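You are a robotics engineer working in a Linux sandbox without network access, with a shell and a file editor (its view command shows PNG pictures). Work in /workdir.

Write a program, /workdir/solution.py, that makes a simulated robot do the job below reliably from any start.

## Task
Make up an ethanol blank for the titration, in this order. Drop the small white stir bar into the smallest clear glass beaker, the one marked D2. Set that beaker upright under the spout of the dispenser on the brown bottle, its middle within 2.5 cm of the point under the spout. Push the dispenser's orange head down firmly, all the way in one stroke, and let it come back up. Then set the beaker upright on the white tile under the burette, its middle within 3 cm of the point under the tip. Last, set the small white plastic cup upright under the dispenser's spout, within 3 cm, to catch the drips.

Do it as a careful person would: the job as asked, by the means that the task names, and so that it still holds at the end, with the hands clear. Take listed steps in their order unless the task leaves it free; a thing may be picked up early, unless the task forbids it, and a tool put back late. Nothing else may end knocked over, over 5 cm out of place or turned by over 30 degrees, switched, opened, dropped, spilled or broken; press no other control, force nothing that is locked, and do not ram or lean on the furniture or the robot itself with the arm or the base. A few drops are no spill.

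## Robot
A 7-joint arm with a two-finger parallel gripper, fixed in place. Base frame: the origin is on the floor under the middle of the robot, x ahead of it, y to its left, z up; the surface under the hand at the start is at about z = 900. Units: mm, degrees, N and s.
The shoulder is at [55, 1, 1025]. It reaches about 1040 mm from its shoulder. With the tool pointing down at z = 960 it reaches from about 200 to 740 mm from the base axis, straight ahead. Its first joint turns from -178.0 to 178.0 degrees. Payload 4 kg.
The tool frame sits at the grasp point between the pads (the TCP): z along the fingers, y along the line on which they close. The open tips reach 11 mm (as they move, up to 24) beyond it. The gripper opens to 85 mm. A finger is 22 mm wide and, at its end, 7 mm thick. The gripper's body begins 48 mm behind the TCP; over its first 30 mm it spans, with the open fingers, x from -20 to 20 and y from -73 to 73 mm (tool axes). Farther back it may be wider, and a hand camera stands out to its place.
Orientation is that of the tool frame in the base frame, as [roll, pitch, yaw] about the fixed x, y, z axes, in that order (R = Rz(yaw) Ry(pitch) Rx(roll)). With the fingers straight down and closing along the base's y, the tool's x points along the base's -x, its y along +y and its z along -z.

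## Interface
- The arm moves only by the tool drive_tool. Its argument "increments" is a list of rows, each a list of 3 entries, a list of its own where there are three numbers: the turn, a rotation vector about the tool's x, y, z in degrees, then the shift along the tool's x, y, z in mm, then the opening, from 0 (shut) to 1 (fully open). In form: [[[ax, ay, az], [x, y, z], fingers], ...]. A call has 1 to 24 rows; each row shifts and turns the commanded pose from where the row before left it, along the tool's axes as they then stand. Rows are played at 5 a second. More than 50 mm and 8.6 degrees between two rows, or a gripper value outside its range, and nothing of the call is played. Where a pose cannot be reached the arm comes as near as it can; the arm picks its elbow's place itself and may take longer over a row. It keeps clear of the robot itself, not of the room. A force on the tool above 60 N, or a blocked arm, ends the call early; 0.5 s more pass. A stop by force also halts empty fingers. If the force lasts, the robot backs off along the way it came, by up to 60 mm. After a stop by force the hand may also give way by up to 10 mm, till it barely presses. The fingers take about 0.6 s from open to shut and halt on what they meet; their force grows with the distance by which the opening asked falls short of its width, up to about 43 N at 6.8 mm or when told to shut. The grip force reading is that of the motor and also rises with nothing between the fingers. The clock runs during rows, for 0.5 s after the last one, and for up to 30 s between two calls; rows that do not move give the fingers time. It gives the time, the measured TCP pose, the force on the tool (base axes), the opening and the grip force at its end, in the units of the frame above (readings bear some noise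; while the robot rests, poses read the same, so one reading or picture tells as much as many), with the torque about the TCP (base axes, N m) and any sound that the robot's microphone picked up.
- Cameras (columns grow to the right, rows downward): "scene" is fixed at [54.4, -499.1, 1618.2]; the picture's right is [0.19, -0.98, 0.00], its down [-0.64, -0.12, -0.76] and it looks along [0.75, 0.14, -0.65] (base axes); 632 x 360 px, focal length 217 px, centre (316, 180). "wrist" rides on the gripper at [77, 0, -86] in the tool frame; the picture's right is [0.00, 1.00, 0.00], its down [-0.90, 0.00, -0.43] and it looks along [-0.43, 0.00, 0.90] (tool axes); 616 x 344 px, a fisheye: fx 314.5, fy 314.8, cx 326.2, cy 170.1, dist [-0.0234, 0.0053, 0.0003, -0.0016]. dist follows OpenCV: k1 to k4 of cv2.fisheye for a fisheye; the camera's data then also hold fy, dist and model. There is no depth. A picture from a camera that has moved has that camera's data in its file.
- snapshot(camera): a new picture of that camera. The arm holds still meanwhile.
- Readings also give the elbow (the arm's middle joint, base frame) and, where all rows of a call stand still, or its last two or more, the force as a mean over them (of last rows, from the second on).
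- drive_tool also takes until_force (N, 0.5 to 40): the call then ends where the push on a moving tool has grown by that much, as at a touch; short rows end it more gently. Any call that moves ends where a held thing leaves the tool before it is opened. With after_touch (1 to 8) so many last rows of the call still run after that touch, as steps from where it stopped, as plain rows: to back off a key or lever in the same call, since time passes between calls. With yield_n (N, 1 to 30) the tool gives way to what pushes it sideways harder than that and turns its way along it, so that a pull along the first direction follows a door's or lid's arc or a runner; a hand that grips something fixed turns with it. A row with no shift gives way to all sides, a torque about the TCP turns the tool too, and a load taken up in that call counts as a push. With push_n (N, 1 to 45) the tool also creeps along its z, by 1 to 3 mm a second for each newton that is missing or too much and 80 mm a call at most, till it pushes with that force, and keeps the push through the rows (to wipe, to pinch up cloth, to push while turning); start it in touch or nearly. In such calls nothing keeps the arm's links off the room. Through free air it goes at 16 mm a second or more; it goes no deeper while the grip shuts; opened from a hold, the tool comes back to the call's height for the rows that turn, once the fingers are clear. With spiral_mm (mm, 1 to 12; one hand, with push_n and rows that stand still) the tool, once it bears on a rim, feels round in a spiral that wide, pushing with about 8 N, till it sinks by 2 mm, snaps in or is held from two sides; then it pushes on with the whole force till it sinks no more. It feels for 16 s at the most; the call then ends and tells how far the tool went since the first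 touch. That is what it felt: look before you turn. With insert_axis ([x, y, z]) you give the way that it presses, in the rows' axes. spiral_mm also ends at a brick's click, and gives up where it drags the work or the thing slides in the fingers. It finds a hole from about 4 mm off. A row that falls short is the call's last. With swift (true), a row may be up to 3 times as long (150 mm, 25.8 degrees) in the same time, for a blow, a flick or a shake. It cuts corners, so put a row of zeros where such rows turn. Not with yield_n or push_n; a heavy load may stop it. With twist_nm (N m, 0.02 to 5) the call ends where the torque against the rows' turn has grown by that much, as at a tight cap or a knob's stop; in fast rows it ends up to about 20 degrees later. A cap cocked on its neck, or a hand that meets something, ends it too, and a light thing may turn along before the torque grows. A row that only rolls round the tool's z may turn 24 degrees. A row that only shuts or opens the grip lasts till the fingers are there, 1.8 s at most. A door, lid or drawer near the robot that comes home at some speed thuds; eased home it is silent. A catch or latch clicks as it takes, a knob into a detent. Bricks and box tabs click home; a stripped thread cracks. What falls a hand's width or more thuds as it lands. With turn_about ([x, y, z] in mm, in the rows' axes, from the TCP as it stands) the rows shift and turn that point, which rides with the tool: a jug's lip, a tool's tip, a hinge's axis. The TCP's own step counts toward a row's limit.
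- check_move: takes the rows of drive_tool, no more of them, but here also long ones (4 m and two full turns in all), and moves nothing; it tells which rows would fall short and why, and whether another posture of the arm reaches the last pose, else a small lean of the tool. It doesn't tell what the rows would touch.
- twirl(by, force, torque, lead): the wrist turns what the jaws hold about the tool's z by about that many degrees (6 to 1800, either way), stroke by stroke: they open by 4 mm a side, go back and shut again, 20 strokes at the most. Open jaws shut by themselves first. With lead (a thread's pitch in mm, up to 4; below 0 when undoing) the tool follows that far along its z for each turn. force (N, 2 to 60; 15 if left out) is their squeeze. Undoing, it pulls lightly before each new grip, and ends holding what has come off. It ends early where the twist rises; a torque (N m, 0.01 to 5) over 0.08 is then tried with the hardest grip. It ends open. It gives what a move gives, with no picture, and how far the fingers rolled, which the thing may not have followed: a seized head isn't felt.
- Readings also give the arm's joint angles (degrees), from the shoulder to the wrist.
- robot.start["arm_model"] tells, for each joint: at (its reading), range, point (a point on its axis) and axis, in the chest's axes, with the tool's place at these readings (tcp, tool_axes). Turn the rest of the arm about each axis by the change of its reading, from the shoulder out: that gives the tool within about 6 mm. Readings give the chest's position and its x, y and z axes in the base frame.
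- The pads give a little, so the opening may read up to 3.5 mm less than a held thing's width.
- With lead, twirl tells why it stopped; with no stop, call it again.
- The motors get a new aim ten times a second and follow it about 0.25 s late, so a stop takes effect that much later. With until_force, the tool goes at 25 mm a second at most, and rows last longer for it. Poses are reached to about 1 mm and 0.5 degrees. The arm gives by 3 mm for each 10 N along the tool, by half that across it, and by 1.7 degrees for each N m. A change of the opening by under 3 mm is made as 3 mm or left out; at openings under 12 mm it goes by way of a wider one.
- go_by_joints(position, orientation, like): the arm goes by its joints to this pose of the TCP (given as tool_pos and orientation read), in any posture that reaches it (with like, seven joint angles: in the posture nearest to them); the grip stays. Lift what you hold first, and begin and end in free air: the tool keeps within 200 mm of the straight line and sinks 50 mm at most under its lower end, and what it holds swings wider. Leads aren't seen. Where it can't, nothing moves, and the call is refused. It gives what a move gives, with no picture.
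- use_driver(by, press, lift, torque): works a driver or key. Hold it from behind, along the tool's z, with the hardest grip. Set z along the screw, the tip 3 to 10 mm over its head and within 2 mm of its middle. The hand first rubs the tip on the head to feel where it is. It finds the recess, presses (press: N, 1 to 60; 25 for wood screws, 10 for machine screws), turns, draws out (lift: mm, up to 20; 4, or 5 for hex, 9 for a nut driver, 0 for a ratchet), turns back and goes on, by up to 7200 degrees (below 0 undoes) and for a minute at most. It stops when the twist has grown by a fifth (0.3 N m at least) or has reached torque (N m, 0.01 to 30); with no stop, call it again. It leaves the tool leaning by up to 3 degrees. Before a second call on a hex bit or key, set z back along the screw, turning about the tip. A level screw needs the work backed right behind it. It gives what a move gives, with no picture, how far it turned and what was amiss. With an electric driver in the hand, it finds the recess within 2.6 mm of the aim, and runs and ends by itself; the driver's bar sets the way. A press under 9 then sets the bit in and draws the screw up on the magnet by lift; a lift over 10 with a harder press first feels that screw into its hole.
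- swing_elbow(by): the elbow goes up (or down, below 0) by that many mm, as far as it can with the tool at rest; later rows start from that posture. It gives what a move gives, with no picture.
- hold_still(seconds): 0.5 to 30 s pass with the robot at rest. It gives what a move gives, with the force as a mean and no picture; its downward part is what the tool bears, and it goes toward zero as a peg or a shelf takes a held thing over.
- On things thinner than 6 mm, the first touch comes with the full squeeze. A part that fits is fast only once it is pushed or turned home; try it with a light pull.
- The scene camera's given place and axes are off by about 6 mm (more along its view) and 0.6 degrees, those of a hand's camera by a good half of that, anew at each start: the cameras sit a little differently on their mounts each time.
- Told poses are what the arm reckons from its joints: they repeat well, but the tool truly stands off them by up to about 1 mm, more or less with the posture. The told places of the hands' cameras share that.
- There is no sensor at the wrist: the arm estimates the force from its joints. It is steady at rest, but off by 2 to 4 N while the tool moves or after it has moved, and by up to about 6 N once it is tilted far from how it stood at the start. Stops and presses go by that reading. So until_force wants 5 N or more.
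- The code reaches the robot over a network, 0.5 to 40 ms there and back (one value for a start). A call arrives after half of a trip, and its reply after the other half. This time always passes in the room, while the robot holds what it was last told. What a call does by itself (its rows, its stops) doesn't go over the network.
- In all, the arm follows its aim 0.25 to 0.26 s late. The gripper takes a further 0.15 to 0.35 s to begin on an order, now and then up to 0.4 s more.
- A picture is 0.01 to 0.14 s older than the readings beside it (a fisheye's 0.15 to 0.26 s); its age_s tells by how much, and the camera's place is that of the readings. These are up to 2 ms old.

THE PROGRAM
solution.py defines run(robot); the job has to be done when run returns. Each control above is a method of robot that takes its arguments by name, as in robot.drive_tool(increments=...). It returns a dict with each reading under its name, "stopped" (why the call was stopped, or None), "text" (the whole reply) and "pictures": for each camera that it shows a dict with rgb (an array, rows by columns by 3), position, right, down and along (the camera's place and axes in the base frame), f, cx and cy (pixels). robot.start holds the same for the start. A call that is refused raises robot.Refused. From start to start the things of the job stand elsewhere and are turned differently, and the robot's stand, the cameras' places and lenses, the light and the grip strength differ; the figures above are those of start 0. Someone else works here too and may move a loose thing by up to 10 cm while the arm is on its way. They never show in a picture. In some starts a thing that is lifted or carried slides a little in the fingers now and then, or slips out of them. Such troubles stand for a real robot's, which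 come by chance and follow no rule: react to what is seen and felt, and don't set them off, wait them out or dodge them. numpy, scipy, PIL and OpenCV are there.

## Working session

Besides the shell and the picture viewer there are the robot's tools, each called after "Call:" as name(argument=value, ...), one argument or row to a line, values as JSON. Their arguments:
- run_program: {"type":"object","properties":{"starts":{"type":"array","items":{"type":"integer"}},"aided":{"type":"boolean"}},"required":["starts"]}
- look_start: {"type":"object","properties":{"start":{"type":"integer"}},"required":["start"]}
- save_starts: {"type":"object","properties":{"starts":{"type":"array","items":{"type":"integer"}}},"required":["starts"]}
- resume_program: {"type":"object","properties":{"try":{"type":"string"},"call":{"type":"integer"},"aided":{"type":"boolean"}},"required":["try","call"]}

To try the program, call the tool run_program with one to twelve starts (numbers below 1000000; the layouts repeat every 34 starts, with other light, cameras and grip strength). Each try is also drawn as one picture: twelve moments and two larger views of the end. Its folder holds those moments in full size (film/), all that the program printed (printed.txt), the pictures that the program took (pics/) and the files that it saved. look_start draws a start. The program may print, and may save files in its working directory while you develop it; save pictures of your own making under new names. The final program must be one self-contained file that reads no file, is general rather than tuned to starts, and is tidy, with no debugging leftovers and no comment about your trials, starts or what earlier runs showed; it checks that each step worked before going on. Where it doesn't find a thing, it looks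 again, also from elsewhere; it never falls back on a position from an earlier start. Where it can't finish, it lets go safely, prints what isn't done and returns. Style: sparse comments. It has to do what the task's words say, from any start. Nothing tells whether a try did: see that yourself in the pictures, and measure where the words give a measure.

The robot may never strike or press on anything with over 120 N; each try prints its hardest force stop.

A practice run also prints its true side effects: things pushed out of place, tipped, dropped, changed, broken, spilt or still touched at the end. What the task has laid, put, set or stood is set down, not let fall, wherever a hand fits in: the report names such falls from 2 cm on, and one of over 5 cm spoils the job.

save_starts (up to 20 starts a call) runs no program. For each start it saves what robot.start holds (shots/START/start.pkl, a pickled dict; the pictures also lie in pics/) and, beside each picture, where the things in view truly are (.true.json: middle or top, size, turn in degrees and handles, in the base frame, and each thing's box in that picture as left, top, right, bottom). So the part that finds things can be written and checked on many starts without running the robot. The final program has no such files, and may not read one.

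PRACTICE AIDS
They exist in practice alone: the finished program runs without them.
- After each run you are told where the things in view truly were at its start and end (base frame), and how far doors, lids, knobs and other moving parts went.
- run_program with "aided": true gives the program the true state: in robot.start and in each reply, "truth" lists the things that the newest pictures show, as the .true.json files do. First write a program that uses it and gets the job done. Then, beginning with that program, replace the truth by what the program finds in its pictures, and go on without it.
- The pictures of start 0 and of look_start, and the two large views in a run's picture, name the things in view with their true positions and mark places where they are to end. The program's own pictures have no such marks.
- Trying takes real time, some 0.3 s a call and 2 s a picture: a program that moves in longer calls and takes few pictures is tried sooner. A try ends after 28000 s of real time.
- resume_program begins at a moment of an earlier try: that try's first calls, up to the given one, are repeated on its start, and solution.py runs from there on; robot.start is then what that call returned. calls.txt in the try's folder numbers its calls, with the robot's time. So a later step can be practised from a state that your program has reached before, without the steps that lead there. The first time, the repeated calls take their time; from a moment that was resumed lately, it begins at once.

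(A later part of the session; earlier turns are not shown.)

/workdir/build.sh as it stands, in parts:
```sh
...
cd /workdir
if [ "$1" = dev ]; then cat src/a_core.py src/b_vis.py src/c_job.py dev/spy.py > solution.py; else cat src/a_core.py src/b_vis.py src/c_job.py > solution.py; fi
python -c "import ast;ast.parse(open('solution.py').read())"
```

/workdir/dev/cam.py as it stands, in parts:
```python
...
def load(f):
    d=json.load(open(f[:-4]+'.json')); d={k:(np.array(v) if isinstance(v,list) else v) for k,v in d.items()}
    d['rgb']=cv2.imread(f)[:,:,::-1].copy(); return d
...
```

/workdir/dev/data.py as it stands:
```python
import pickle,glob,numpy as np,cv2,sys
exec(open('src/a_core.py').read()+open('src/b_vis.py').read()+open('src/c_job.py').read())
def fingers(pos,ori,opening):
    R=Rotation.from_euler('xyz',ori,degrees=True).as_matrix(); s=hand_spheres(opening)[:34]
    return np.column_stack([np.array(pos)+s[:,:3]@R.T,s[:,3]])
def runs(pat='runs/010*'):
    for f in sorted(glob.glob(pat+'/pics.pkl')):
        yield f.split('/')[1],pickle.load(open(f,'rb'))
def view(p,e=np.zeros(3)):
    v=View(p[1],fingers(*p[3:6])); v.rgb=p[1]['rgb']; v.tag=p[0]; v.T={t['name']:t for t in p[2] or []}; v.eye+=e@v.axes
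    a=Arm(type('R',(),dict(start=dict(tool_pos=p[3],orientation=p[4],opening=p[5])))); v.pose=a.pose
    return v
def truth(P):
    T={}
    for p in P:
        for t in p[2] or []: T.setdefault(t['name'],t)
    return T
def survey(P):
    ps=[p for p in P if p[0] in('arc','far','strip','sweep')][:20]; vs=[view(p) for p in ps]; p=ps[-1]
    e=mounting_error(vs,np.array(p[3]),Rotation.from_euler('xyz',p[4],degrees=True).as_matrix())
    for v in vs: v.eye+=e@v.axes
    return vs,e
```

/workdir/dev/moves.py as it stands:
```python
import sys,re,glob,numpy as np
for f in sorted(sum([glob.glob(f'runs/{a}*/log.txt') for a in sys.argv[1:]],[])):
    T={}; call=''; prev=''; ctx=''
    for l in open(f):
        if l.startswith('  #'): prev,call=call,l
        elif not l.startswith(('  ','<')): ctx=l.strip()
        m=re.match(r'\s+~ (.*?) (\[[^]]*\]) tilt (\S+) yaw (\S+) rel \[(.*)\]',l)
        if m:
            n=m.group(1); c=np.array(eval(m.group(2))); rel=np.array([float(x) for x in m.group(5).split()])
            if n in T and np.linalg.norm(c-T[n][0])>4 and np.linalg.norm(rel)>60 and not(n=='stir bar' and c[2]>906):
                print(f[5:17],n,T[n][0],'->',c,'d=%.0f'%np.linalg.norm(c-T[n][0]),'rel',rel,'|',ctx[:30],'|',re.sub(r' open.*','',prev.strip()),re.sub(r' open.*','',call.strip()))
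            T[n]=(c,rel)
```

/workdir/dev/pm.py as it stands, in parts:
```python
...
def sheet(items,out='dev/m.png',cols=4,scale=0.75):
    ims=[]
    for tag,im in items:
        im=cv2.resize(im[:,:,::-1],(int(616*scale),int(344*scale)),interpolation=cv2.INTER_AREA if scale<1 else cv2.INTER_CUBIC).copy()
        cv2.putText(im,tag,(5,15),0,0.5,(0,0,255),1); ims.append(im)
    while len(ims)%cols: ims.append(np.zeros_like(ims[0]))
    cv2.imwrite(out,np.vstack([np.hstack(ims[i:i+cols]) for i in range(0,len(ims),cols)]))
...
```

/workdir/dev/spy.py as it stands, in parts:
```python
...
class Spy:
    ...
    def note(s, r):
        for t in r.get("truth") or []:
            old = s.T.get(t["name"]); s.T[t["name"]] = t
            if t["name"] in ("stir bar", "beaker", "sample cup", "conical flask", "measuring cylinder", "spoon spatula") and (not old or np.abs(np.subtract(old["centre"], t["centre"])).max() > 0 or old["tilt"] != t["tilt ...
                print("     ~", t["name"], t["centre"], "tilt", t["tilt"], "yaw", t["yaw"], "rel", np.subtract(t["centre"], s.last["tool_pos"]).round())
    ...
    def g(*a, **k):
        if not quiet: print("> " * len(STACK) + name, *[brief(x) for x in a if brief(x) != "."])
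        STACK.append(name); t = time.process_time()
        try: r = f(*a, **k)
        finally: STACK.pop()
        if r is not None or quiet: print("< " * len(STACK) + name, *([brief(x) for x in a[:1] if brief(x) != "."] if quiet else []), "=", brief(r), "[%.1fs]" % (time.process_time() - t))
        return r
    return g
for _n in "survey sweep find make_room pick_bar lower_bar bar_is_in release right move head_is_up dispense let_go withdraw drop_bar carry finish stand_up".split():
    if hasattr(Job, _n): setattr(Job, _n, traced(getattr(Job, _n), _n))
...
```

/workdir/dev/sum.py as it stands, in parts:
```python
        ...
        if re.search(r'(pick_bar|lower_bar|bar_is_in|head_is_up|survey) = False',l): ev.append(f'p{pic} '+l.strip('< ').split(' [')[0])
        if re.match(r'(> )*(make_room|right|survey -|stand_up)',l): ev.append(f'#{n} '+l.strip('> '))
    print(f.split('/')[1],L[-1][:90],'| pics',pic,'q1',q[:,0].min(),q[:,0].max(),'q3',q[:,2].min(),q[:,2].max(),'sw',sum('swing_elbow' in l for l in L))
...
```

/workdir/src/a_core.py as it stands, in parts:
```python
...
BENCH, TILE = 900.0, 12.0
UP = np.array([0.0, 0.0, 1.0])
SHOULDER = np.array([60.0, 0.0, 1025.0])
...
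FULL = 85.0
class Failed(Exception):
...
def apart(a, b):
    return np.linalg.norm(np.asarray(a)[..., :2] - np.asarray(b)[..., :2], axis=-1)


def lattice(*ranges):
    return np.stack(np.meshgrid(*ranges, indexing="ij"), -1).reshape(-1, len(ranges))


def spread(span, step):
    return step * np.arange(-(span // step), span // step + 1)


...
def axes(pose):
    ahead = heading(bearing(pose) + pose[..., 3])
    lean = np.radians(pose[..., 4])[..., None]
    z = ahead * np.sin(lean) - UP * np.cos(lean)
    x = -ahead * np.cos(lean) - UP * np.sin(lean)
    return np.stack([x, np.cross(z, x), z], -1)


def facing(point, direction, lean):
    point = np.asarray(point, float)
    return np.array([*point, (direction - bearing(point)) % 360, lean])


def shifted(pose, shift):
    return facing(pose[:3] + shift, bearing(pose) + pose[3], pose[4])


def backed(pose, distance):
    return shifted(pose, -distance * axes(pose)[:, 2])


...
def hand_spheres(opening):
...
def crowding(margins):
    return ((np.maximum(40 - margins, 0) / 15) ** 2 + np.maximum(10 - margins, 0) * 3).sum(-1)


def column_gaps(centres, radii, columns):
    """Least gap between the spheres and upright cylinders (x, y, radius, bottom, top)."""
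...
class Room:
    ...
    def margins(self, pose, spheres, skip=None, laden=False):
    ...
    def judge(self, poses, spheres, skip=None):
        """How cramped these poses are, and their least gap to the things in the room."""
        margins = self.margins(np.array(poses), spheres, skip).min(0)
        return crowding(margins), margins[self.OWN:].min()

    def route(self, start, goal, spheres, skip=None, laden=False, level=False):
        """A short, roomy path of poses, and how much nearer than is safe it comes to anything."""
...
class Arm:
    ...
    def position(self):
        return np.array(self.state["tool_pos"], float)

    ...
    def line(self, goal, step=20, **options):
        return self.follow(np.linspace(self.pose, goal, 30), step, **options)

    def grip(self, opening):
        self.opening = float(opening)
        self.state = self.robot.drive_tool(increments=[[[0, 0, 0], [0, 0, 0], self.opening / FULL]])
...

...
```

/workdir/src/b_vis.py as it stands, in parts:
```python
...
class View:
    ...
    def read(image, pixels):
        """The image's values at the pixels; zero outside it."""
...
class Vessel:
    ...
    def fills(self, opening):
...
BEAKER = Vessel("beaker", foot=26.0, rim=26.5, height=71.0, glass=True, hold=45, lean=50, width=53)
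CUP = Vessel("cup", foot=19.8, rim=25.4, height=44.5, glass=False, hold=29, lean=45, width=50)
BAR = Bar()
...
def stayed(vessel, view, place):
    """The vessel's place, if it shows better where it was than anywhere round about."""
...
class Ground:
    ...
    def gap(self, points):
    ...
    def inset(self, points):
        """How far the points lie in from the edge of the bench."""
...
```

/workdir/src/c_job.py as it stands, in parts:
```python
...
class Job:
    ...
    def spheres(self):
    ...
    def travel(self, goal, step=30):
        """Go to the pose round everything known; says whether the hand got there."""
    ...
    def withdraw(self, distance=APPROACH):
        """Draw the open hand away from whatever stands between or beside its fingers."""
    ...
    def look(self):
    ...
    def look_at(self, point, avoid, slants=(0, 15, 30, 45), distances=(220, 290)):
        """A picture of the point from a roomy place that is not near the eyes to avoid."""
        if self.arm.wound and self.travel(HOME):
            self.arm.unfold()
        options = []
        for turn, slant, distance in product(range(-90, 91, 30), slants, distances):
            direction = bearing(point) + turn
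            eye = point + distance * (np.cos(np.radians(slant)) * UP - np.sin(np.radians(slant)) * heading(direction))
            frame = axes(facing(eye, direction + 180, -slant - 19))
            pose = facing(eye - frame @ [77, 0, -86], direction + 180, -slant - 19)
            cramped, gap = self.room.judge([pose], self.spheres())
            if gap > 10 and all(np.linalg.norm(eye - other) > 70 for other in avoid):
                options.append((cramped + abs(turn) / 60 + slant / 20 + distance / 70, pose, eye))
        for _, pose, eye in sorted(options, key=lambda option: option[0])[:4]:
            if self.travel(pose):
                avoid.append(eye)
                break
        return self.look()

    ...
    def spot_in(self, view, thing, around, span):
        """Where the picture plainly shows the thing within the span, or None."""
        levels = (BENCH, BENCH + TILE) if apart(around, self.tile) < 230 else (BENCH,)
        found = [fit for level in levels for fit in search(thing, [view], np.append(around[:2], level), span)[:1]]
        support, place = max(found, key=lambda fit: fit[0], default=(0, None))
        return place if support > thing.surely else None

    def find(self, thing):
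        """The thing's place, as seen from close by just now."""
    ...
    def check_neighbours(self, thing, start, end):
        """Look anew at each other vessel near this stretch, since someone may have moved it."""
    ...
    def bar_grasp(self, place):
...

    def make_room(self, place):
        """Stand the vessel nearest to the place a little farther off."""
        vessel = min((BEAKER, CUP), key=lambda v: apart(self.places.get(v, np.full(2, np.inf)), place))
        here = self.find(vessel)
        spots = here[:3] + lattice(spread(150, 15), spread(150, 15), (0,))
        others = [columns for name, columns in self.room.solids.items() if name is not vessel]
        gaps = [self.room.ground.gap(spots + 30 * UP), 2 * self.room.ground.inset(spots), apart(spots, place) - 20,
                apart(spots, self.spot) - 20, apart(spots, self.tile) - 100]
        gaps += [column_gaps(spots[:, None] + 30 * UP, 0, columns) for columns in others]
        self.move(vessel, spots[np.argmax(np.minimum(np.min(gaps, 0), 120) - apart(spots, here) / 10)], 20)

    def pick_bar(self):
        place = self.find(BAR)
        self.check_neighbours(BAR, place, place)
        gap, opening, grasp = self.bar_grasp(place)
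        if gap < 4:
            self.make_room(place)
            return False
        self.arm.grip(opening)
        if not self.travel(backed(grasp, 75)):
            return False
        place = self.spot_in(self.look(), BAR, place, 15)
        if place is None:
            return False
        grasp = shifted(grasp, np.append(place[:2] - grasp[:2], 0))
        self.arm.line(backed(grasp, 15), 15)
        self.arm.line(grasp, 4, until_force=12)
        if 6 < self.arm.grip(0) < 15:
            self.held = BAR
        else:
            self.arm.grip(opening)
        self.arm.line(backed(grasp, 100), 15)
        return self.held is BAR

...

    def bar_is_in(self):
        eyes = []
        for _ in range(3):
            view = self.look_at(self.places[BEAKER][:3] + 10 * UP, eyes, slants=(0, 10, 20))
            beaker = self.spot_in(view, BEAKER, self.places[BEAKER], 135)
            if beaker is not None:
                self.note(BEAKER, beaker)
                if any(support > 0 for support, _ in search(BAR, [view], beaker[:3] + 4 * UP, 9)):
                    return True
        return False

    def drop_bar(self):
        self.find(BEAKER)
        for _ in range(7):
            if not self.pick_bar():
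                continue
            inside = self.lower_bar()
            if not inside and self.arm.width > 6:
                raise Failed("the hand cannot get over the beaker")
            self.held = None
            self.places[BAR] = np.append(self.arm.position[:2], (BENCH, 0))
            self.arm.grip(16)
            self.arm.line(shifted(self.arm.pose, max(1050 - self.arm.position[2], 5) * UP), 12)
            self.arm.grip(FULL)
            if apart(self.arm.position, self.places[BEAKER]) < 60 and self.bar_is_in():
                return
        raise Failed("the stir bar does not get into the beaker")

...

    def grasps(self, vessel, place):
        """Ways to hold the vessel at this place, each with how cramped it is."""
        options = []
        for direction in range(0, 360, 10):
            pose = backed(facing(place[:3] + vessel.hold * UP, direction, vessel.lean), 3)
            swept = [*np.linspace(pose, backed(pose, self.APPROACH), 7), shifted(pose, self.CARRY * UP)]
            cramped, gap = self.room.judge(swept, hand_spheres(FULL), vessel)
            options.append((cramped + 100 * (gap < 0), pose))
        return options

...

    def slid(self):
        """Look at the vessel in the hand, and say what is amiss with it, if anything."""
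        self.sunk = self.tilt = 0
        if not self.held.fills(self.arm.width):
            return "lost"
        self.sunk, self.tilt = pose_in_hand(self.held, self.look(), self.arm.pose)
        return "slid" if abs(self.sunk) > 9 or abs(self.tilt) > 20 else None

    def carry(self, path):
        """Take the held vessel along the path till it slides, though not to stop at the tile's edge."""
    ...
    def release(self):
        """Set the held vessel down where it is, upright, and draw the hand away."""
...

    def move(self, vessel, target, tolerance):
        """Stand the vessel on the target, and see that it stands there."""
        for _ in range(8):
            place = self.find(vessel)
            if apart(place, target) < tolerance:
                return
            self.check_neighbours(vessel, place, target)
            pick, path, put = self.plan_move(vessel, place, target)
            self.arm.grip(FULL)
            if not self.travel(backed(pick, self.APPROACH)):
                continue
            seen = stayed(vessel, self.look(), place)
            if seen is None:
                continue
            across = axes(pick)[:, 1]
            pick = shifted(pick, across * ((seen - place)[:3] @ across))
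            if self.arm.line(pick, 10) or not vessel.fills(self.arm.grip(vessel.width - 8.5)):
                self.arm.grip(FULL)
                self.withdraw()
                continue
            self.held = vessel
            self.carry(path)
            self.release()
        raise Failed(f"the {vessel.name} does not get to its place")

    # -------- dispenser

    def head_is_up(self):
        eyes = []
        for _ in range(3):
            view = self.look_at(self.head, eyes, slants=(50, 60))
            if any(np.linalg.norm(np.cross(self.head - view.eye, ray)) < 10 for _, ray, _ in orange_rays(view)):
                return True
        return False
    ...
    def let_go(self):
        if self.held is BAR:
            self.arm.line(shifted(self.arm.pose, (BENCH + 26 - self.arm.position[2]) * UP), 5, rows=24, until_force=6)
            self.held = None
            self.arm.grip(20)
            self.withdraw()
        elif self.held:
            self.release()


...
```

```bash
cd /workdir && python dev/sum.py 017; python dev/moves.py 017 | cut -c1-250
```

```text
017_start1 Done. | pics 58 q1 -31 79 q3 -51 41 sw 1
017_start10 Done. | pics 61 q1 -60 89 q3 -40 62 sw 2
017_start11 Done. | pics 65 q1 -34 176 q3 -73 145 sw 7
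      #158 short:'row 2 (row 2: joint 1 at its end (1 is at the shoulder); short by 
      #160 short:'row 2 (row 2: joint 1 at its end (1 is at the shoulder); short by 
      #161 travel False
      #167 unfold
      p51 not stayed
017_start2 Done. | pics 62 q1 -31 79 q3 -26 42 sw 1
      p50 not stayed
017_start3 Done. | pics 58 q1 -71 55 q3 -45 41 sw 1
017_start5 Done. | pics 59 q1 -46 71 q3 -27 95 sw 2
017_start6 Done. | pics 61 q1 -60 87 q3 -40 88 sw 3
017_start7 Done. | pics 60 q1 -33 102 q3 -28 61 sw 1
017_start8 Done. | pics 56 q1 -36 56 q3 -21 56 sw 1
017_start9 Done. | pics 65 q1 -49 56 q3 -30 40 sw 1
      #159 p40 slid = slid   (39, 0) 
      #181 p44 slid = slid   (18, 0) 
017_start11/ sample cup [155.  84. 923.] -> [173.  27. 923.] d=60 rel [  35. -113.  -68.] | > find cup | #215 drive_tool t=281.9 [138.9, 157.1, 1030.4] #216 drive_tool t=284.0 [137.9, 139.8, 990.8]
017_start11/ sample cup [173.  27. 923.] -> [175.  20. 923.] d=7 rel [  37. -120.  -68.] | > find cup | #215 drive_tool t=281.9 [138.9, 157.1, 1030.4] #216 drive_tool t=284.0 [137.9, 139.8, 990.8]
017_start11/ conical flask [260. -50. 970.] -> [259. -59. 970.] d=9 rel [ 80. -81.  40.] | > find cup | #230 drive_tool t=303.8 [236.4, 37.3, 991.5] #233 drive_tool t=307.3 [178.5, 22.0, 930.3]
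017_start2/l sample cup [257. 278. 923.] -> [312. 235. 923.] d=70 rel [ 61.   5. -90.] | > find cup | #193 drive_tool t=236.3 [233.5, 241.6, 1035.2] #194 drive_tool t=238.8 [250.9, 230.1, 1013.3]
017_start2/l sample cup [312. 235. 923.] -> [317. 231. 923.] d=6 rel [ 48.  14. -68.] | > find cup | #194 drive_tool t=238.8 [250.9, 230.1, 1013.3] #195 drive_tool t=241.3 [268.5, 217.1, 991.4]
```

```bash
cd /workdir && awk '/#21[2-9] /{f=1} f&&c++<42' runs/017_start11/log.txt | grep -v 'search\|stir bar \[' | sed -E 's/\[\(.(mean force|stops so far).*//; s/ F \[[^]]*\]//' | cut -c1-150; echo; grep '^  #' runs/017_start11/log.txt | sed -E 's/^  #([0-9]+) ([a-z_]+) t=[0-9.]+ (\[[^]]*\]).* q (\[[^]]*\])(.*)/\1 \2 \3 \4/' | awk '$1>60 && $1<168' | awk 'NR%2==0 || /swing/' | cut -c1-100
```

```text
  #213 drive_tool t=277.3 [130.4, 116.1, 1107.0] open 85.2 0.1 q [64, -17, -15, 111, 10, 97, -128]  
  #214 drive_tool t=279.7 [144.2, 168.8, 1064.2] open 85.2 0.2 q [76, -18, 8, 117, 3, 80, -65]  
  #215 drive_tool t=281.9 [138.9, 157.1, 1030.4] open 85.2 0.0 q [82, -1, 21, 114, -1, 87, -3]  
  #216 drive_tool t=284.0 [137.9, 139.8, 990.8] open 85.2 0.2 q [97, 16, 10, 118, 13, 88, 18]  
     ~ sample cup [173.0, 27.0, 923.0] tilt 0 yaw -80.0 rel [  35. -113.  -68.]
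< travel = True [0.3s]
     ~ sample cup [175.0, 20.0, 923.0] tilt 0 yaw -80.0 rel [  37. -120.  -68.]
  pic 51 move
< stayed cup = None [0.0s]
> find cup
  #219 drive_tool t=287.6 [142.3, 160.8, 1029.5] open 85.2 0.1 q [82, 0, 21, 114, -1, 87, -3]  
  #220 drive_tool t=289.7 [144.4, 177.7, 1058.9] open 85.2 0.1 q [78, -16, 8, 117, 3, 78, -66]  
  #221 drive_tool t=291.8 [130.5, 116.9, 1105.8] open 85.2 0.1 q [66, -17, -15, 112, 10, 97, -130]  
< < travel = True [0.3s]
  pic 52 move/find
  #224 drive_tool t=294.5 [165.1, 108.4, 1087.8] open 85.2 0.0 q [57, 0, -16, 109, 14, 103, -156]  
< < travel = True [0.0s]
  pic 53 move/find
< find = [178.4, 15.9, 900.0, 0.0] [0.6s]
< plan_move = ([180.4, 16.6, 931.1, 192.1, 45.0], arr, [495.9, 171.4, 931.1, 308.5, 45.0]) [0.7s]
  #227 drive_tool t=297.0 [164.8, 108.6, 1087.9] open 85.2 0.0 q [57, 0, -17, 109, 14, 102, -156]  
  #228 drive_tool t=299.6 [190.7, 193.5, 1060.4] open 85.2 0.1 q [63, -11, -7, 114, 11, 76, -93]  
  #229 drive_tool t=301.7 [214.1, 223.6, 1004.2] open 85.2 0.1 q [58, 9, 11, 107, -7, 79, -15]  
  #230 drive_tool t=303.8 [236.4, 37.3, 991.5] open 85.2 0.1 q [34, 23, 24, 109, -1, 94, 12]  
< travel = True [0.3s]
  pic 54 move
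< stayed cup = [178.4, 21.6, 900.0, 0.0] [0.0s]
  #233 drive_tool t=307.3 [178.5, 22.0, 930.3] open 85.2 0.1 q [34, 24, 22, 124, -1, 78, 12]  
     ~ conical flask [259.0, -59.0, 970.0] tilt 0 yaw -89.0 rel [ 80. -81.  40.]
  #234 drive_tool t=308.8 [178.9, 21.6, 931.1] open 48.8 35.6 q [34, 24, 22, 124, -1, 78, 12]  
> carry arr
  #235 drive_tool t=310.1 [180.0, 16.9, 956.1] open 48.8 35.9 q [33, 20, 23, 122, 0, 83, 11]  
     ~ sample cup [176.0, 15.0, 948.0] tilt 0 yaw -80.0 rel [-4. -2. -8.]
  pic 55 move/carry/slid
< < < pose_in_hand cup = (3, -6) [0.0s]
< < slid = None [0.1s]
  #238 drive_tool t=312.8 [225.6, 38.2, 956.3] open 48.8 35.7 q [42, 24, 18, 115, 6, 85, 15]  
     ~ sample cup [223.0, 35.0, 948.0] tilt 0 yaw -58.0 rel [-3. -3. -8.]

65 drive_tool [259.7, 173.3, 1048.7] [60, -21, 12, 125, 7, 56, -10]
71 drive_tool [260.9, 171.9, 1049.4] [59, -20, 12, 124, 7, 57, -9]
75 drive_tool [128.5, 119.3, 1106.8] [38, -20, -32, 111, 7, 95, -116]
79 drive_tool [183.0, 211.5, 1046.5] [52, -12, -10, 117, 3, 69, -40]
83 drive_tool [195.1, 256.2, 940.5] [57, 6, -6, 122, 1, 52, 27]
85 drive_tool [195.4, 257.1, 926.1] [57, 8, -6, 124, 1, 49, 27]
87 drive_tool [294.3, 200.6, 1036.6] [44, 1, 4, 107, 0, 72, 30]
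91 drive_tool [291.7, 201.6, 981.9] [44, 4, 4, 115, 0, 61, 30]
93 drive_tool [291.4, 200.7, 1050.8] [44, 0, 3, 105, 0, 74, 30]
95 drive_tool [247.7, 192.2, 1023.2] [37, -14, -19, 125, 11, 55, -51]
101 drive_tool [258.9, 173.2, 1049.2] [54, -20, 9, 124, 5, 57, -7]
105 drive_tool [128.4, 118.4, 1105.7] [29, -23, -35, 111, 5, 94, -110]
109 drive_tool [181.0, 197.4, 1058.6] [44, -11, -12, 113, -2, 77, -39]
111 drive_tool [241.2, 244.6, 1001.5] [72, 25, -24, 108, 41, 92, 27]
115 drive_tool [290.5, 200.1, 947.0] [66, 27, -21, 120, 48, 79, 23]
119 drive_tool [348.5, 194.1, 971.5] [58, 24, -19, 118, 52, 77, 34]
125 drive_tool [450.1, 178.4, 971.4] [47, 24, -15, 117, 64, 67, 44]
131 drive_tool [496.3, 171.8, 946.8] [42, 27, -12, 117, 72, 59, 44]
133 drive_tool [439.4, 203.7, 1001.5] [48, 21, -17, 114, 62, 69, 50]
135 drive_tool [383.6, 167.3, 1013.1] [15, 6, -8, 107, -6, 61, 46]
139 drive_tool [519.6, 199.4, 1246.5] [24, 4, -33, 103, 76, 68, -100]
143 drive_tool [623.0, 169.8, 1287.1] [-1, 10, -23, 69, 7, 57, -5]
145 drive_tool [624.6, 170.2, 1220.3] [-2, 8, -22, 86, 7, 40, -5]
147 drive_tool [630.2, 171.5, 1283.6] [0, 11, -22, 68, 7, 57, -4]
151 drive_tool [431.1, 146.1, 1033.4] [65, -10, 38, 127, 18, 28, -18]
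155 drive_tool [386.8, 160.2, 1023.0] [129, -15, 98, 108, 10, 62, 33]
157 swing_elbow [391.1, 183.3, 1007.4] [176, -29, 112, 98, 40, 87, 36]
159 swing_elbow [397.9, 185.5, 1005.5] [175, -40, 98, 100, 52, 98, 28]
161 swing_elbow [399.0, 185.8, 1005.4] [175, -44, 94, 99, 54, 102, 26]
163 swing_elbow [364.3, 88.5, 1106.1] [153, -9, 126, 90, 13, 94, 30]
165 drive_tool [339.8, 0.3, 1199.9] [133, 7, 144, 83, -4, 102, 11]
166 swing_elbow [339.8, 0.2, 1199.9] [133, 7, 144, 83, -4, 102, 11]
167 go_by_joints [340.3, -0.1, 1200.1] [5, -4, 5, 82, 0, 102, 0]
```

```bash
cd /workdir && cat > dev/replay.py <<'EOF'
exec(open('dev/data.py').read())
class Fake:
    Refused=RuntimeError
    def __init__(s,p): s.start={'tool_pos':p[3],'orientation':p[4],'opening':p[5]}
def surveyed(name):
    P=pickle.load(open(glob.glob(f'runs/{name}/pics.pkl')[0],'rb'))
    ps=[p for p in P if p[0]=='sweep'][:20]; vs=[view(p) for p in ps]
    job=Job(Fake(ps[-1])); it=iter([vs[:7],vs[7:14],vs[14:]]); job.sweep=lambda *a:next(it)
    assert job.survey()
    return job,P
EOF
cat > dev/v19.py <<'EOF'
exec(open('dev/replay.py').read())
job,P=surveyed('017_start11'); g=job.room.ground
job.note(BEAKER,np.array([523,-120,912,0.])); pl=np.array([178.4,15.9,900,0]); job.note(CUP,pl)
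for d in range(0,360,10):
    pose = backed(facing(pl[:3] + CUP.hold * UP, d, CUP.lean), 3)
    swept = [*np.linspace(pose, backed(pose, 85), 7), shifted(pose, 25 * UP)]
    m=job.room.margins(np.array(swept),hand_spheres(85),CUP).min(0)
    print(d,int(pose[3]),int(crowding(m)),m[:10].round().astype(int).tolist(),int(m[10:].min()))
i,j=((np.array([260,-50])-g.CORNER)/5).astype(int)
print(g.heights[i-10:i+11:2,j-10:j+11:2].astype(int))
EOF
python dev/v19.py
```

```text
0 352 958 [-72, 498, 96, 149, 248, 251, 64, -63, -79, 118] -7
10 2 1037 [-73, 499, 96, 149, 255, 256, 62, -71, -87, 119] -9
20 12 881 [-70, 496, 97, 148, 242, 247, 68, -48, -71, 117] -12
30 22 629 [-62, 489, 100, 147, 232, 240, 80, -4, -54, 111] -14
40 32 548 [-50, 478, 102, 146, 225, 236, 96, 24, -58, 107] -14
50 43 445 [-35, 465, 104, 146, 222, 234, 115, 48, -46, 115] -14
60 53 341 [-19, 450, 105, 148, 221, 233, 136, 77, -33, 131] -14
70 63 240 [-2, 434, 104, 151, 221, 233, 157, 110, -22, 149] -14
80 73 157 [16, 417, 102, 154, 222, 233, 177, 146, -13, 168] -10
90 83 123 [33, 400, 99, 158, 224, 234, 197, 184, -7, 185] -7
100 93 101 [50, 384, 96, 162, 227, 235, 216, 222, 0, 200] -8
110 103 104 [65, 368, 93, 166, 230, 236, 233, 261, 10, 213] -18
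120 113 139 [80, 353, 89, 170, 233, 238, 249, 297, 13, 222] -28
130 123 183 [93, 340, 85, 173, 237, 240, 263, 331, 18, 229] -40
140 133 183 [104, 329, 82, 176, 240, 243, 274, 361, 25, 234] -41
150 142 184 [113, 319, 79, 179, 244, 246, 284, 386, 32, 235] -41
160 152 154 [120, 312, 76, 181, 248, 249, 292, 406, 41, 234] -31
170 162 121 [125, 307, 74, 183, 251, 252, 297, 421, 49, 230] -24
180 172 84 [127, 304, 73, 184, 255, 255, 300, 429, 57, 224] -13
190 182 60 [128, 303, 73, 184, 257, 257, 301, 431, 62, 215] -7
200 192 60 [126, 305, 74, 184, 253, 254, 299, 426, 53, 204] -7
210 201 81 [123, 309, 75, 182, 250, 250, 295, 415, 45, 191] -13
220 211 96 [117, 315, 77, 181, 246, 247, 289, 398, 37, 177] -17
230 221 104 [109, 324, 80, 178, 242, 244, 280, 375, 29, 161] -19
240 231 94 [99, 334, 83, 175, 239, 242, 269, 347, 21, 145] -16
250 241 87 [87, 346, 87, 172, 235, 239, 256, 315, 15, 127] -14
260 251 99 [73, 360, 91, 168, 232, 237, 242, 280, 11, 109] -17
270 261 123 [58, 375, 94, 164, 229, 235, 225, 243, 6, 94] -19
280 271 143 [42, 391, 98, 160, 226, 234, 207, 204, -4, 83] -16
290 281 143 [25, 408, 101, 156, 223, 233, 188, 166, -10, 78] -10
300 291 185 [8, 425, 103, 152, 222, 233, 168, 129, -17, 72] -12
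310 301 278 [-10, 442, 104, 149, 221, 233, 147, 94, -27, 71] -11
320 311 474 [-27, 458, 105, 147, 221, 233, 126, 63, -63, 75] -12
330 321 647 [-42, 472, 103, 146, 223, 235, 106, 36, -92, 85] -11
340 331 553 [-56, 484, 101, 146, 228, 238, 88, 13, -55, 98] -11
350 342 745 [-66, 492, 98, 147, 236, 243, 73, -26, -64, 111] -9
[[  0   0   0   0   0   0   0   0   0   0   0]
 [  0   0   0   0  20  20  30   0   0   0   0]
 [  0   0  20  40  60 300 300 300  40   0   0]
 [  0   0  50  80 300 300 300 300 120  30   0]
 [  0  20  60 120 300 300 300 300 120  30   0]
 [  0  30  70 150 300 300 300 300 120  30   0]
 [  0  40  80 150 170 300 170 140  70  30   0]
 [  0  20  80 120 170 170 170 100  60  20   0]
 [  0   0  40 120 140 140 130  70  40   0   0]
 [  0   0   0  60 120 100  90  50   0   0   0]
 [  0   0   0   0   0   0   0   0   0   0   0]]
```

```bash
cd /workdir && awk '/#15[2-9] /{f=1} f&&c++<75' runs/017_start9/log.txt | grep -v 'search\|stir bar \[\|travel\|  pic\|slid = None' | sed -E 's/\[\(.(mean force|stops so far).*//; s/ q \[[^]]*\]//' | cut -c1-140; for s in 1 2 3 5 6 7 8 9 10 11; do awk '/^dispense/{f=1} f&&/^move/{exit} f' runs/017_start$s/log.txt | grep '^  #' | grep ' 12[12][0-9]\.[0-9]\] open 0' | sed -E 's/ q \[[^]]*\]//' | cut -c1-100; done
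```

```text
  #152 drive_tool t=194.3 [454.6, -153.1, 1021.3] open 85.1 0.1 F [0.2, 0.8, -0.4]  
  #153 drive_tool t=196.2 [477.0, -145.5, 1007.2] open 85.1 0.0 F [-1.6, -1.0, -2.1]  
  #154 drive_tool t=198.2 [520.1, -163.3, 1000.9] open 85.1 0.0 F [1.6, 0.3, -2.2]  
< stayed beaker = [542.6, -228.1, 900.0, 0.0] [0.0s]
  #157 drive_tool t=202.4 [541.6, -224.0, 948.1] open 85.1 0.1 F [1.2, -0.1, -2.2]  
  #158 drive_tool t=204.2 [541.7, -224.3, 948.3] open 54.0 20.6 F [1.3, -0.7, 0.5]  
     ~ beaker [542.0, -227.0, 936.0] tilt 0 yaw 29.0 rel [  0.  -3. -12.]
> carry arr
  #159 drive_tool t=205.7 [541.5, -226.2, 983.7] open 53.2 19.9 F [1.2, 0.1, -0.9]  
     ~ beaker [541.0, -230.0, 936.0] tilt 0 yaw 39.0 rel [ -0.  -4. -48.]
< < < pose_in_hand beaker = (39, 0) [0.0s]
< < slid = slid [0.1s]
> release
  #162 drive_tool t=207.9 [541.4, -226.3, 983.8] open 53.2 19.4 F [1.5, -0.4, -0.5] stopped in row 3: the force on the tool changed by as mu
  #163 drive_tool t=209.1 [541.3, -226.5, 983.7] open 85.1 0.1 F [1.8, 0.4, -2.4]  
> > withdraw
  #164 drive_tool t=211.3 [528.2, -188.8, 1059.1] open 85.1 0.0 F [-0.5, -0.3, -2.7]  
> find beaker
  #165 drive_tool t=213.7 [475.0, -147.8, 1041.6] open 85.1 0.1 F [-1.3, -1.0, -2.9]  
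  #166 drive_tool t=215.7 [460.2, -149.7, 1033.9] open 85.1 0.0 F [-0.6, 0.8, -0.8]  
  #167 drive_tool t=217.7 [476.7, -195.1, 1034.4] open 85.1 0.2 F [0.3, -1.1, -1.9]  
< find = [543.1, -229.7, 900.0, 0.0] [0.4s]
< plan_move = ([542.3, -227.5, 946.9, 315.3, 50.0], arr, [355.4, -449.7, 958.9, 316.7, 50.0]) [0.4s]
  #170 drive_tool t=219.9 [476.7, -195.2, 1034.0] open 85.1 0.0 F [0.5, -1.1, -2.0]  
  #171 drive_tool t=222.4 [454.5, -152.1, 1021.1] open 85.1 0.2 F [-0.4, -0.3, -1.5]  
  #172 drive_tool t=224.4 [476.8, -146.3, 1006.8] open 85.1 0.1 F [1.0, 0.0, -1.7]  
  #173 drive_tool t=226.3 [520.2, -166.4, 1001.2] open 85.1 0.1 F [1.5, 1.1, -2.4]  
< stayed beaker = [543.9, -232.0, 900.0, 0.0] [0.0s]
  #176 drive_tool t=229.8 [542.2, -228.3, 947.3] open 85.1 0.0 F [0.6, 1.6, -2.9]  
  #177 drive_tool t=231.6 [542.0, -227.5, 947.6] open 52.1 19.8 F [0.4, 1.8, -3.3]  
     ~ beaker [541.0, -229.0, 936.0] tilt 0 yaw 38.0 rel [ -1.  -2. -12.]
> carry arr
  #178 drive_tool t=233.1 [542.5, -228.1, 983.7] open 52.1 20.3 F [-0.3, 0.3, -3.6]  
     ~ beaker [542.0, -230.0, 972.0] tilt 0 yaw 38.0 rel [ -0.  -2. -12.]
< < < pose_in_hand beaker = (-3, 0) [0.0s]
  #181 drive_tool t=235.7 [489.9, -246.6, 984.5] open 52.8 0.1 F [0.5, -0.4, -3.0]  
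     ~ beaker [487.0, -244.0, 960.0] tilt 7 yaw 38.0 rel [ -3.   3. -24.]
     ~ beaker [488.0, -244.0, 959.0] tilt 6 yaw 38.0 rel [ -2.   2. -26.]
< < < pose_in_hand beaker = (18, 0) [0.0s]
< < slid = slid [0.1s]
> release
  #184 drive_tool t=239.2 [490.3, -246.4, 963.6] open 52.8 20.9 F [3.5, 0.6, -2.0] stopped in row 9: the force on the tool changed by as muc
     ~ beaker [488.0, -244.0, 938.0] tilt 6 yaw 38.0 rel [ -2.   2. -26.]
  #185 drive_tool t=240.3 [490.3, -246.4, 963.5] open 84.7 0.1 F [3.7, 0.5, -2.5]  
     ~ beaker [487.0, -243.0, 936.0] tilt 0 yaw 38.0 rel [ -3.   3. -28.]
> > withdraw
  #186 drive_tool t=242.5 [467.7, -184.9, 1017.8] open 84.7 0.0 F [0.8, 0.9, -3.3]  
> find beaker
  #187 drive_tool t=244.9 [433.6, -183.8, 1030.1] open 84.7 0.1 F [1.3, 1.3, -3.5]  
  #188 drive_tool t=246.8 [419.2, -195.3, 1045.1] open 84.7 0.0 F [0.6, 0.2, -1.7]  
  #189 drive_tool t=248.8 [452.1, -223.9, 1047.9] open 84.7 0.0 F [1.3, 0.2, -2.1]  
  #148 drive_tool t=183.1 [621.8, 220.1, 1220.3] open 0.0 24.8 F [-1.8, -1.1, 32.4]  
  #143 drive_tool t=173.6 [718.9, 169.1, 1220.2] open 0.0 23.4 F [0.4, -1.9, 25.4]  
  #141 drive_tool t=179.7 [665.0, -290.6, 1220.0] open 0.0 31.7 F [0.1, -1.1, 27.2]  
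  #148 drive_tool t=183.5 [665.0, -355.1, 1221.1] open 0.0 21.6 F [4.0, -0.6, 23.7]  
  #152 drive_tool t=183.8 [595.3, -354.1, 1220.0] open 0.0 12.2 F [-1.2, -3.1, 25.3]  
  #141 drive_tool t=171.5 [670.5, 314.8, 1221.1] open 0.0 23.9 F [1.5, -0.5, 24.6]  
  #135 drive_tool t=169.6 [627.3, -322.6, 1220.3] open 0.0 22.7 F [1.0, -0.3, 26.6]  
  #142 drive_tool t=177.4 [630.2, -317.6, 1221.4] open 0.0 11.0 F [2.7, -0.6, 19.8]  
  #150 drive_tool t=187.0 [594.3, -355.7, 1220.6] open 0.0 33.2 F [-0.4, -3.4, 27.3]  
  #145 drive_tool t=182.5 [624.6, 170.2, 1220.3] open 0.0 29.0 F [-0.6, 0.6, 29.5]  
```

```bash
cd /workdir && python - <<'EOF'
import pickle,sys,glob
sys.path.insert(0,'dev'); from pm import sheet
it=[]
for r in sorted(glob.glob('runs/017*')):
    P=pickle.load(open(f'{r}/pics.pkl','rb'))
    i=max(k for k,p in enumerate(P) if 'head_is_up' in p[0])+1
    it+=[(f'{r[9:]} {i} {P[i][0]}',P[i][1]['rgb'])]
sheet(it,cols=4,scale=0.7)
EOF
```

```text
(no output)
```

View /workdir/dev/m.png

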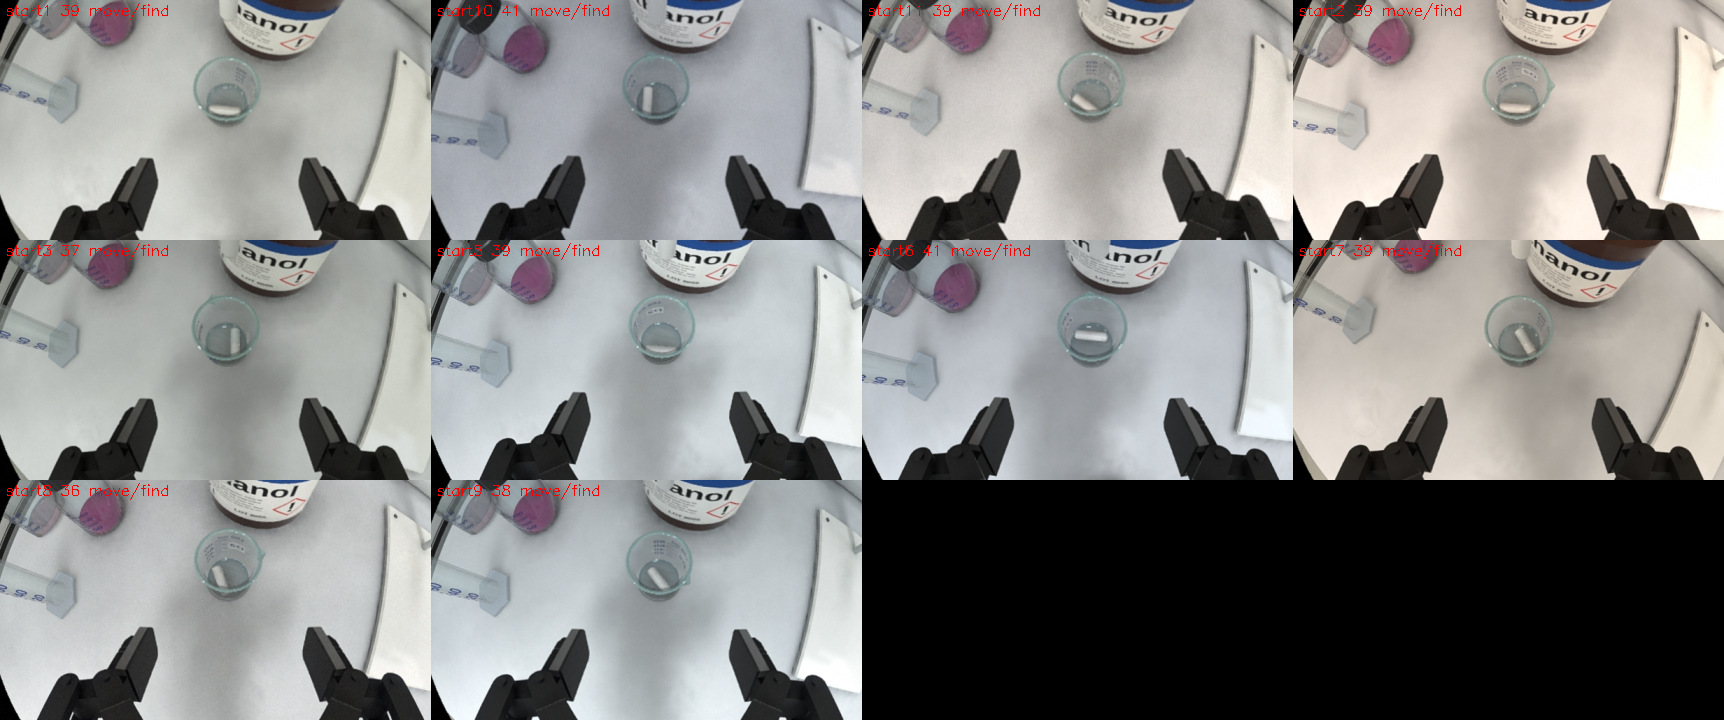

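```bash
cd /workdir && python - <<'EOF'
p='src/c_job.py'; s=open(p).read()
a=s.index('    def make_room(self, place):'); b=s.index('    def pick_bar(self):')
s=s[:a]+s[b:]
s=s.replace('''        if gap < 4:
            self.make_room(place)
            return False
''','''        if gap < 4 and self.make_room(place, BAR):
            return False
''')
a=s.index('    def grasps(self'); b=s.index('    def slid(self):')
s=s[:a]+'''    def grasps(self, vessel, place, lean):
        """Ways to hold the vessel at this place, each with how cramped it is."""
        options = []
        for direction in range(0, 360, 10):
            pose = backed(facing(place[:3] + vessel.hold * UP, direction, lean), 3)
            swept = [*np.linspace(pose, backed(pose, self.APPROACH), 7), shifted(pose, self.CARRY * UP)]
            options.append((self.room.judge(swept, hand_spheres(FULL), vessel)[0], pose))
        return options

    def ease(self, vessel, place, lean):
        return min(cramped for cramped, _ in self.grasps(vessel, place, lean))

    def plan_move(self, vessel, place, target, lean):
        """The grasp, and the level path at carrying height that ends over the target."""
        picks, puts = self.grasps(vessel, place, lean), self.grasps(vessel, target, lean)
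        laden = vessel.spheres(axes(picks[0][1]))
        pairs = [(a + b + abs(pick[3] - put[3]) / 40, pick, put) for (a, pick), (b, put) in product(picks, puts)]
        plans = []
        for cost, pick, put in sorted(pairs, key=first):
            if any(abs(pick[3] - path[0, 3]) + abs(put[3] - path[-1, 3]) < 35 for _, _, path in plans):
                continue
            height = max(pick[2], put[2]) + self.CARRY
            ends = [shifted(pose, (height - pose[2]) * UP) for pose in (pick, put)]
            path, lack = self.room.route(*ends, laden, vessel, laden=True, level=True)
            margins = self.room.margins(path, laden, vessel, laden=True).min(0)
            plans.append((cost + crowding(margins) + 100 * lack, pick, path))
            if margins.min() > 15 or len(plans) == 6:
                break
        return min(plans, key=first)[1:]

'''+s[b:]
a=s.index('    def move(self'); b=s.index('    # -------- dispenser')
s=s[:a]+'''    def transfer(self, vessel, target, lean):
        """One go at picking the vessel up and setting it down on the target."""
        place = self.places[vessel]
        pick, path = self.plan_move(vessel, place, target, lean)
        self.arm.grip(FULL)
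        if not self.travel(backed(pick, self.APPROACH)):
            return
        seen = stayed(vessel, self.look(), place)
        if seen is None:
            return
        across = axes(pick)[:, 1]
        pick = shifted(pick, across * ((seen - place)[:3] @ across))
        if self.arm.line(pick, 10) or not vessel.fills(self.arm.grip(vessel.width - 8.5)):
            self.arm.grip(FULL)
            self.withdraw()
            return
        self.held = vessel
        self.carry(path)
        self.release()

    def set_aside(self, vessel, *keep_free):
        """Shift the vessel to a roomy spot near by, with the hand as steep as its present place calls for."""
        here, ground = self.places[vessel], self.room.ground
        spots = np.append(here[:2], BENCH) + lattice(spread(225, 15), spread(225, 15), (0,))
        gaps = [ground.gap(spots + 30 * UP), 2 * ground.inset(spots), apart(spots, self.tile) - 110,
                apart(spots, SHOULDER) - 150, *(apart(spots, point) - 20 for point in (self.spot, *keep_free))]
        gaps += [column_gaps(spots[:, None] + 30 * UP, 0, columns)
                 for name, columns in self.room.solids.items() if name is not vessel]
        roominess = np.minimum(np.min(gaps, 0), 110) - apart(spots, here) / 8
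        spot = min(spots[np.argsort(-roominess)[:6]], key=lambda spot: self.ease(vessel, spot, vessel.lean))
        lean = min((vessel.lean, 30, 15, 0), key=lambda lean: self.ease(vessel, here, lean) - lean / 10)
        self.transfer(vessel, spot, lean)

    def make_room(self, place, thing):
        """Set aside a vessel that stands too near the place for the hand to take or put the thing there."""
        for other in (BEAKER, CUP):
            if other is not thing and other in self.places and apart(self.places[other], place) < 85:
                self.set_aside(other, place)
                self.find(other)
                return True
        return False

    def move(self, vessel, target, tolerance):
        """Stand the vessel on the target, and see that it stands there."""
        for _ in range(12):
            place = self.find(vessel)
            if apart(place, target) < tolerance:
                return
            self.check_neighbours(vessel, place, target)
            if self.make_room(target, vessel):
                continue
            cramped = self.ease(vessel, place, vessel.lean)
            if cramped > 25 and min(self.ease(vessel, place, lean) for lean in (0, 15, 30)) < cramped - 10:
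                self.set_aside(vessel)
            else:
                self.transfer(vessel, target, vessel.lean)
        raise Failed(f"the {vessel.name} does not get to its place")

'''+s[b:]
s=s.replace("key=lambda option: option[0]","key=first").replace("key=lambda fit: fit[0]","key=first")
# bar put-back
s=s.replace('''            if not inside and self.arm.width > 6:
                raise Failed("the hand cannot get over the beaker")
''','''            if not inside and self.arm.width > 6:
                self.put_bar_back()
                continue
''')
s=s.replace('''    def bar_is_in(self):''','''    def put_bar_back(self):
        grasp = self.bar_grasp(self.places[BAR])[2]
        self.travel(backed(grasp, 75), 20)
        self.arm.line(shifted(self.arm.pose, (grasp[2] - self.arm.position[2]) * UP), 5, rows=24, until_force=8)
        self.held = None
        self.arm.grip(25)
        self.withdraw()

    def bar_is_in(self):''')
a=s.index('        if self.held is BAR:\n            self.arm.line(shifted(self.arm.pose, (BENCH + 26'); b=s.index('        elif self.held:')
s=s[:a]+'''        if self.held is BAR:
            self.put_bar_back()
'''+s[b:]
open(p,'w').write(s)
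p='src/a_core.py'; s=open(p).read()
s=s.replace('''def lattice(''','''def first(option):
    return option[0]


def lattice(''')
open(p,'w').write(s)
p='dev/spy.py'; s=open(p).read()
s=s.replace("drop_bar carry finish","drop_bar carry set_aside transfer put_bar_back finish").replace("find make_room","find")
open(p,'w').write(s)
EOF
sed -i 's/(make_room|right/(set_aside|put_bar_back|right/' dev/sum.py
cat > dev/v20.py <<'EOF'
exec(open('dev/replay.py').read())
for f in sorted(glob.glob('runs/017*')+glob.glob('runs/013*')):
    job,P=surveyed(f[5:]); s=f[5:]
    bar=job.guesses[BAR][0]; T=truth(P)
    s+=' bar gap %.0f e%.0f'%(job.bar_grasp(bar)[0],apart(bar,T['stir bar']['centre']))
    s+=' beaker '+str([int(job.ease(BEAKER,job.places[BEAKER],l)) for l in(50,30,15,0)])
    s+=' spot %d tile %d'%(job.ease(BEAKER,job.spot,50),job.ease(BEAKER,job.tile+12*UP,50))
    job.note(BEAKER,np.append(job.tile+12*UP,0))
    s+=' cup '+str([int(job.ease(CUP,job.places[CUP],l)) for l in(45,30,15,0)])
    if f.endswith('017_start11'): s+=' moved '+str([int(job.ease(CUP,np.array([178.4,15.9,900,0]),l)) for l in(45,30,15,0)])
    print(s)
EOF
python dev/v20.py
```

```text
013_start18 bar gap 41 e2 beaker [0, 0, 0, 0] spot 0 tile 1 cup [0, 0, 0, 0]
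013_start21 bar gap 40 e3 beaker [0, 0, 0, 0] spot 0 tile 1 cup [1, 2, 2, 1]
013_start23 bar gap 35 e6 beaker [0, 0, 0, 0] spot 0 tile 1 cup [0, 0, 1, 20]
013_start26 bar gap 67 e2 beaker [0, 0, 0, 0] spot 0 tile 1 cup [0, 0, 0, 0]
013_start29 bar gap 63 e1 beaker [0, 0, 0, 0] spot 0 tile 1 cup [0, 0, 0, 0]
013_start4 bar gap 6 e3 beaker [0, 0, 0, 0] spot 0 tile 1 cup [0, 0, 0, 0]
017_start1 bar gap 22 e3 beaker [0, 0, 0, 0] spot 0 tile 1 cup [0, 0, 0, 0]
017_start10 bar gap 26 e4 beaker [0, 0, 0, 0] spot 0 tile 1 cup [0, 0, 0, 0]
017_start11 bar gap 33 e3 beaker [0, 0, 0, 0] spot 0 tile 1 cup [2, 2, 15, 69] moved [60, 76, 107, 202]
017_start2 bar gap 72 e3 beaker [0, 0, 0, 0] spot 0 tile 1 cup [0, 0, 0, 0]
017_start3 bar gap 66 e1 beaker [0, 0, 0, 0] spot 0 tile 1 cup [0, 0, 3, 30]
017_start5 bar gap 19 e3 beaker [0, 0, 0, 0] spot 0 tile 1 cup [0, 0, 0, 0]
017_start6 bar gap 72 e4 beaker [0, 0, 0, 0] spot 0 tile 1 cup [0, 0, 0, 0]
017_start7 bar gap 77 e4 beaker [0, 0, 0, 0] spot 0 tile 1 cup [0, 0, 0, 11]
017_start8 bar gap 114 e1 beaker [0, 0, 0, 0] spot 0 tile 1 cup [0, 0, 0, 0]
017_start9 bar gap 28 e5 beaker [0, 0, 0, 0] spot 0 tile 1 cup [0, 0, 0, 0]
```

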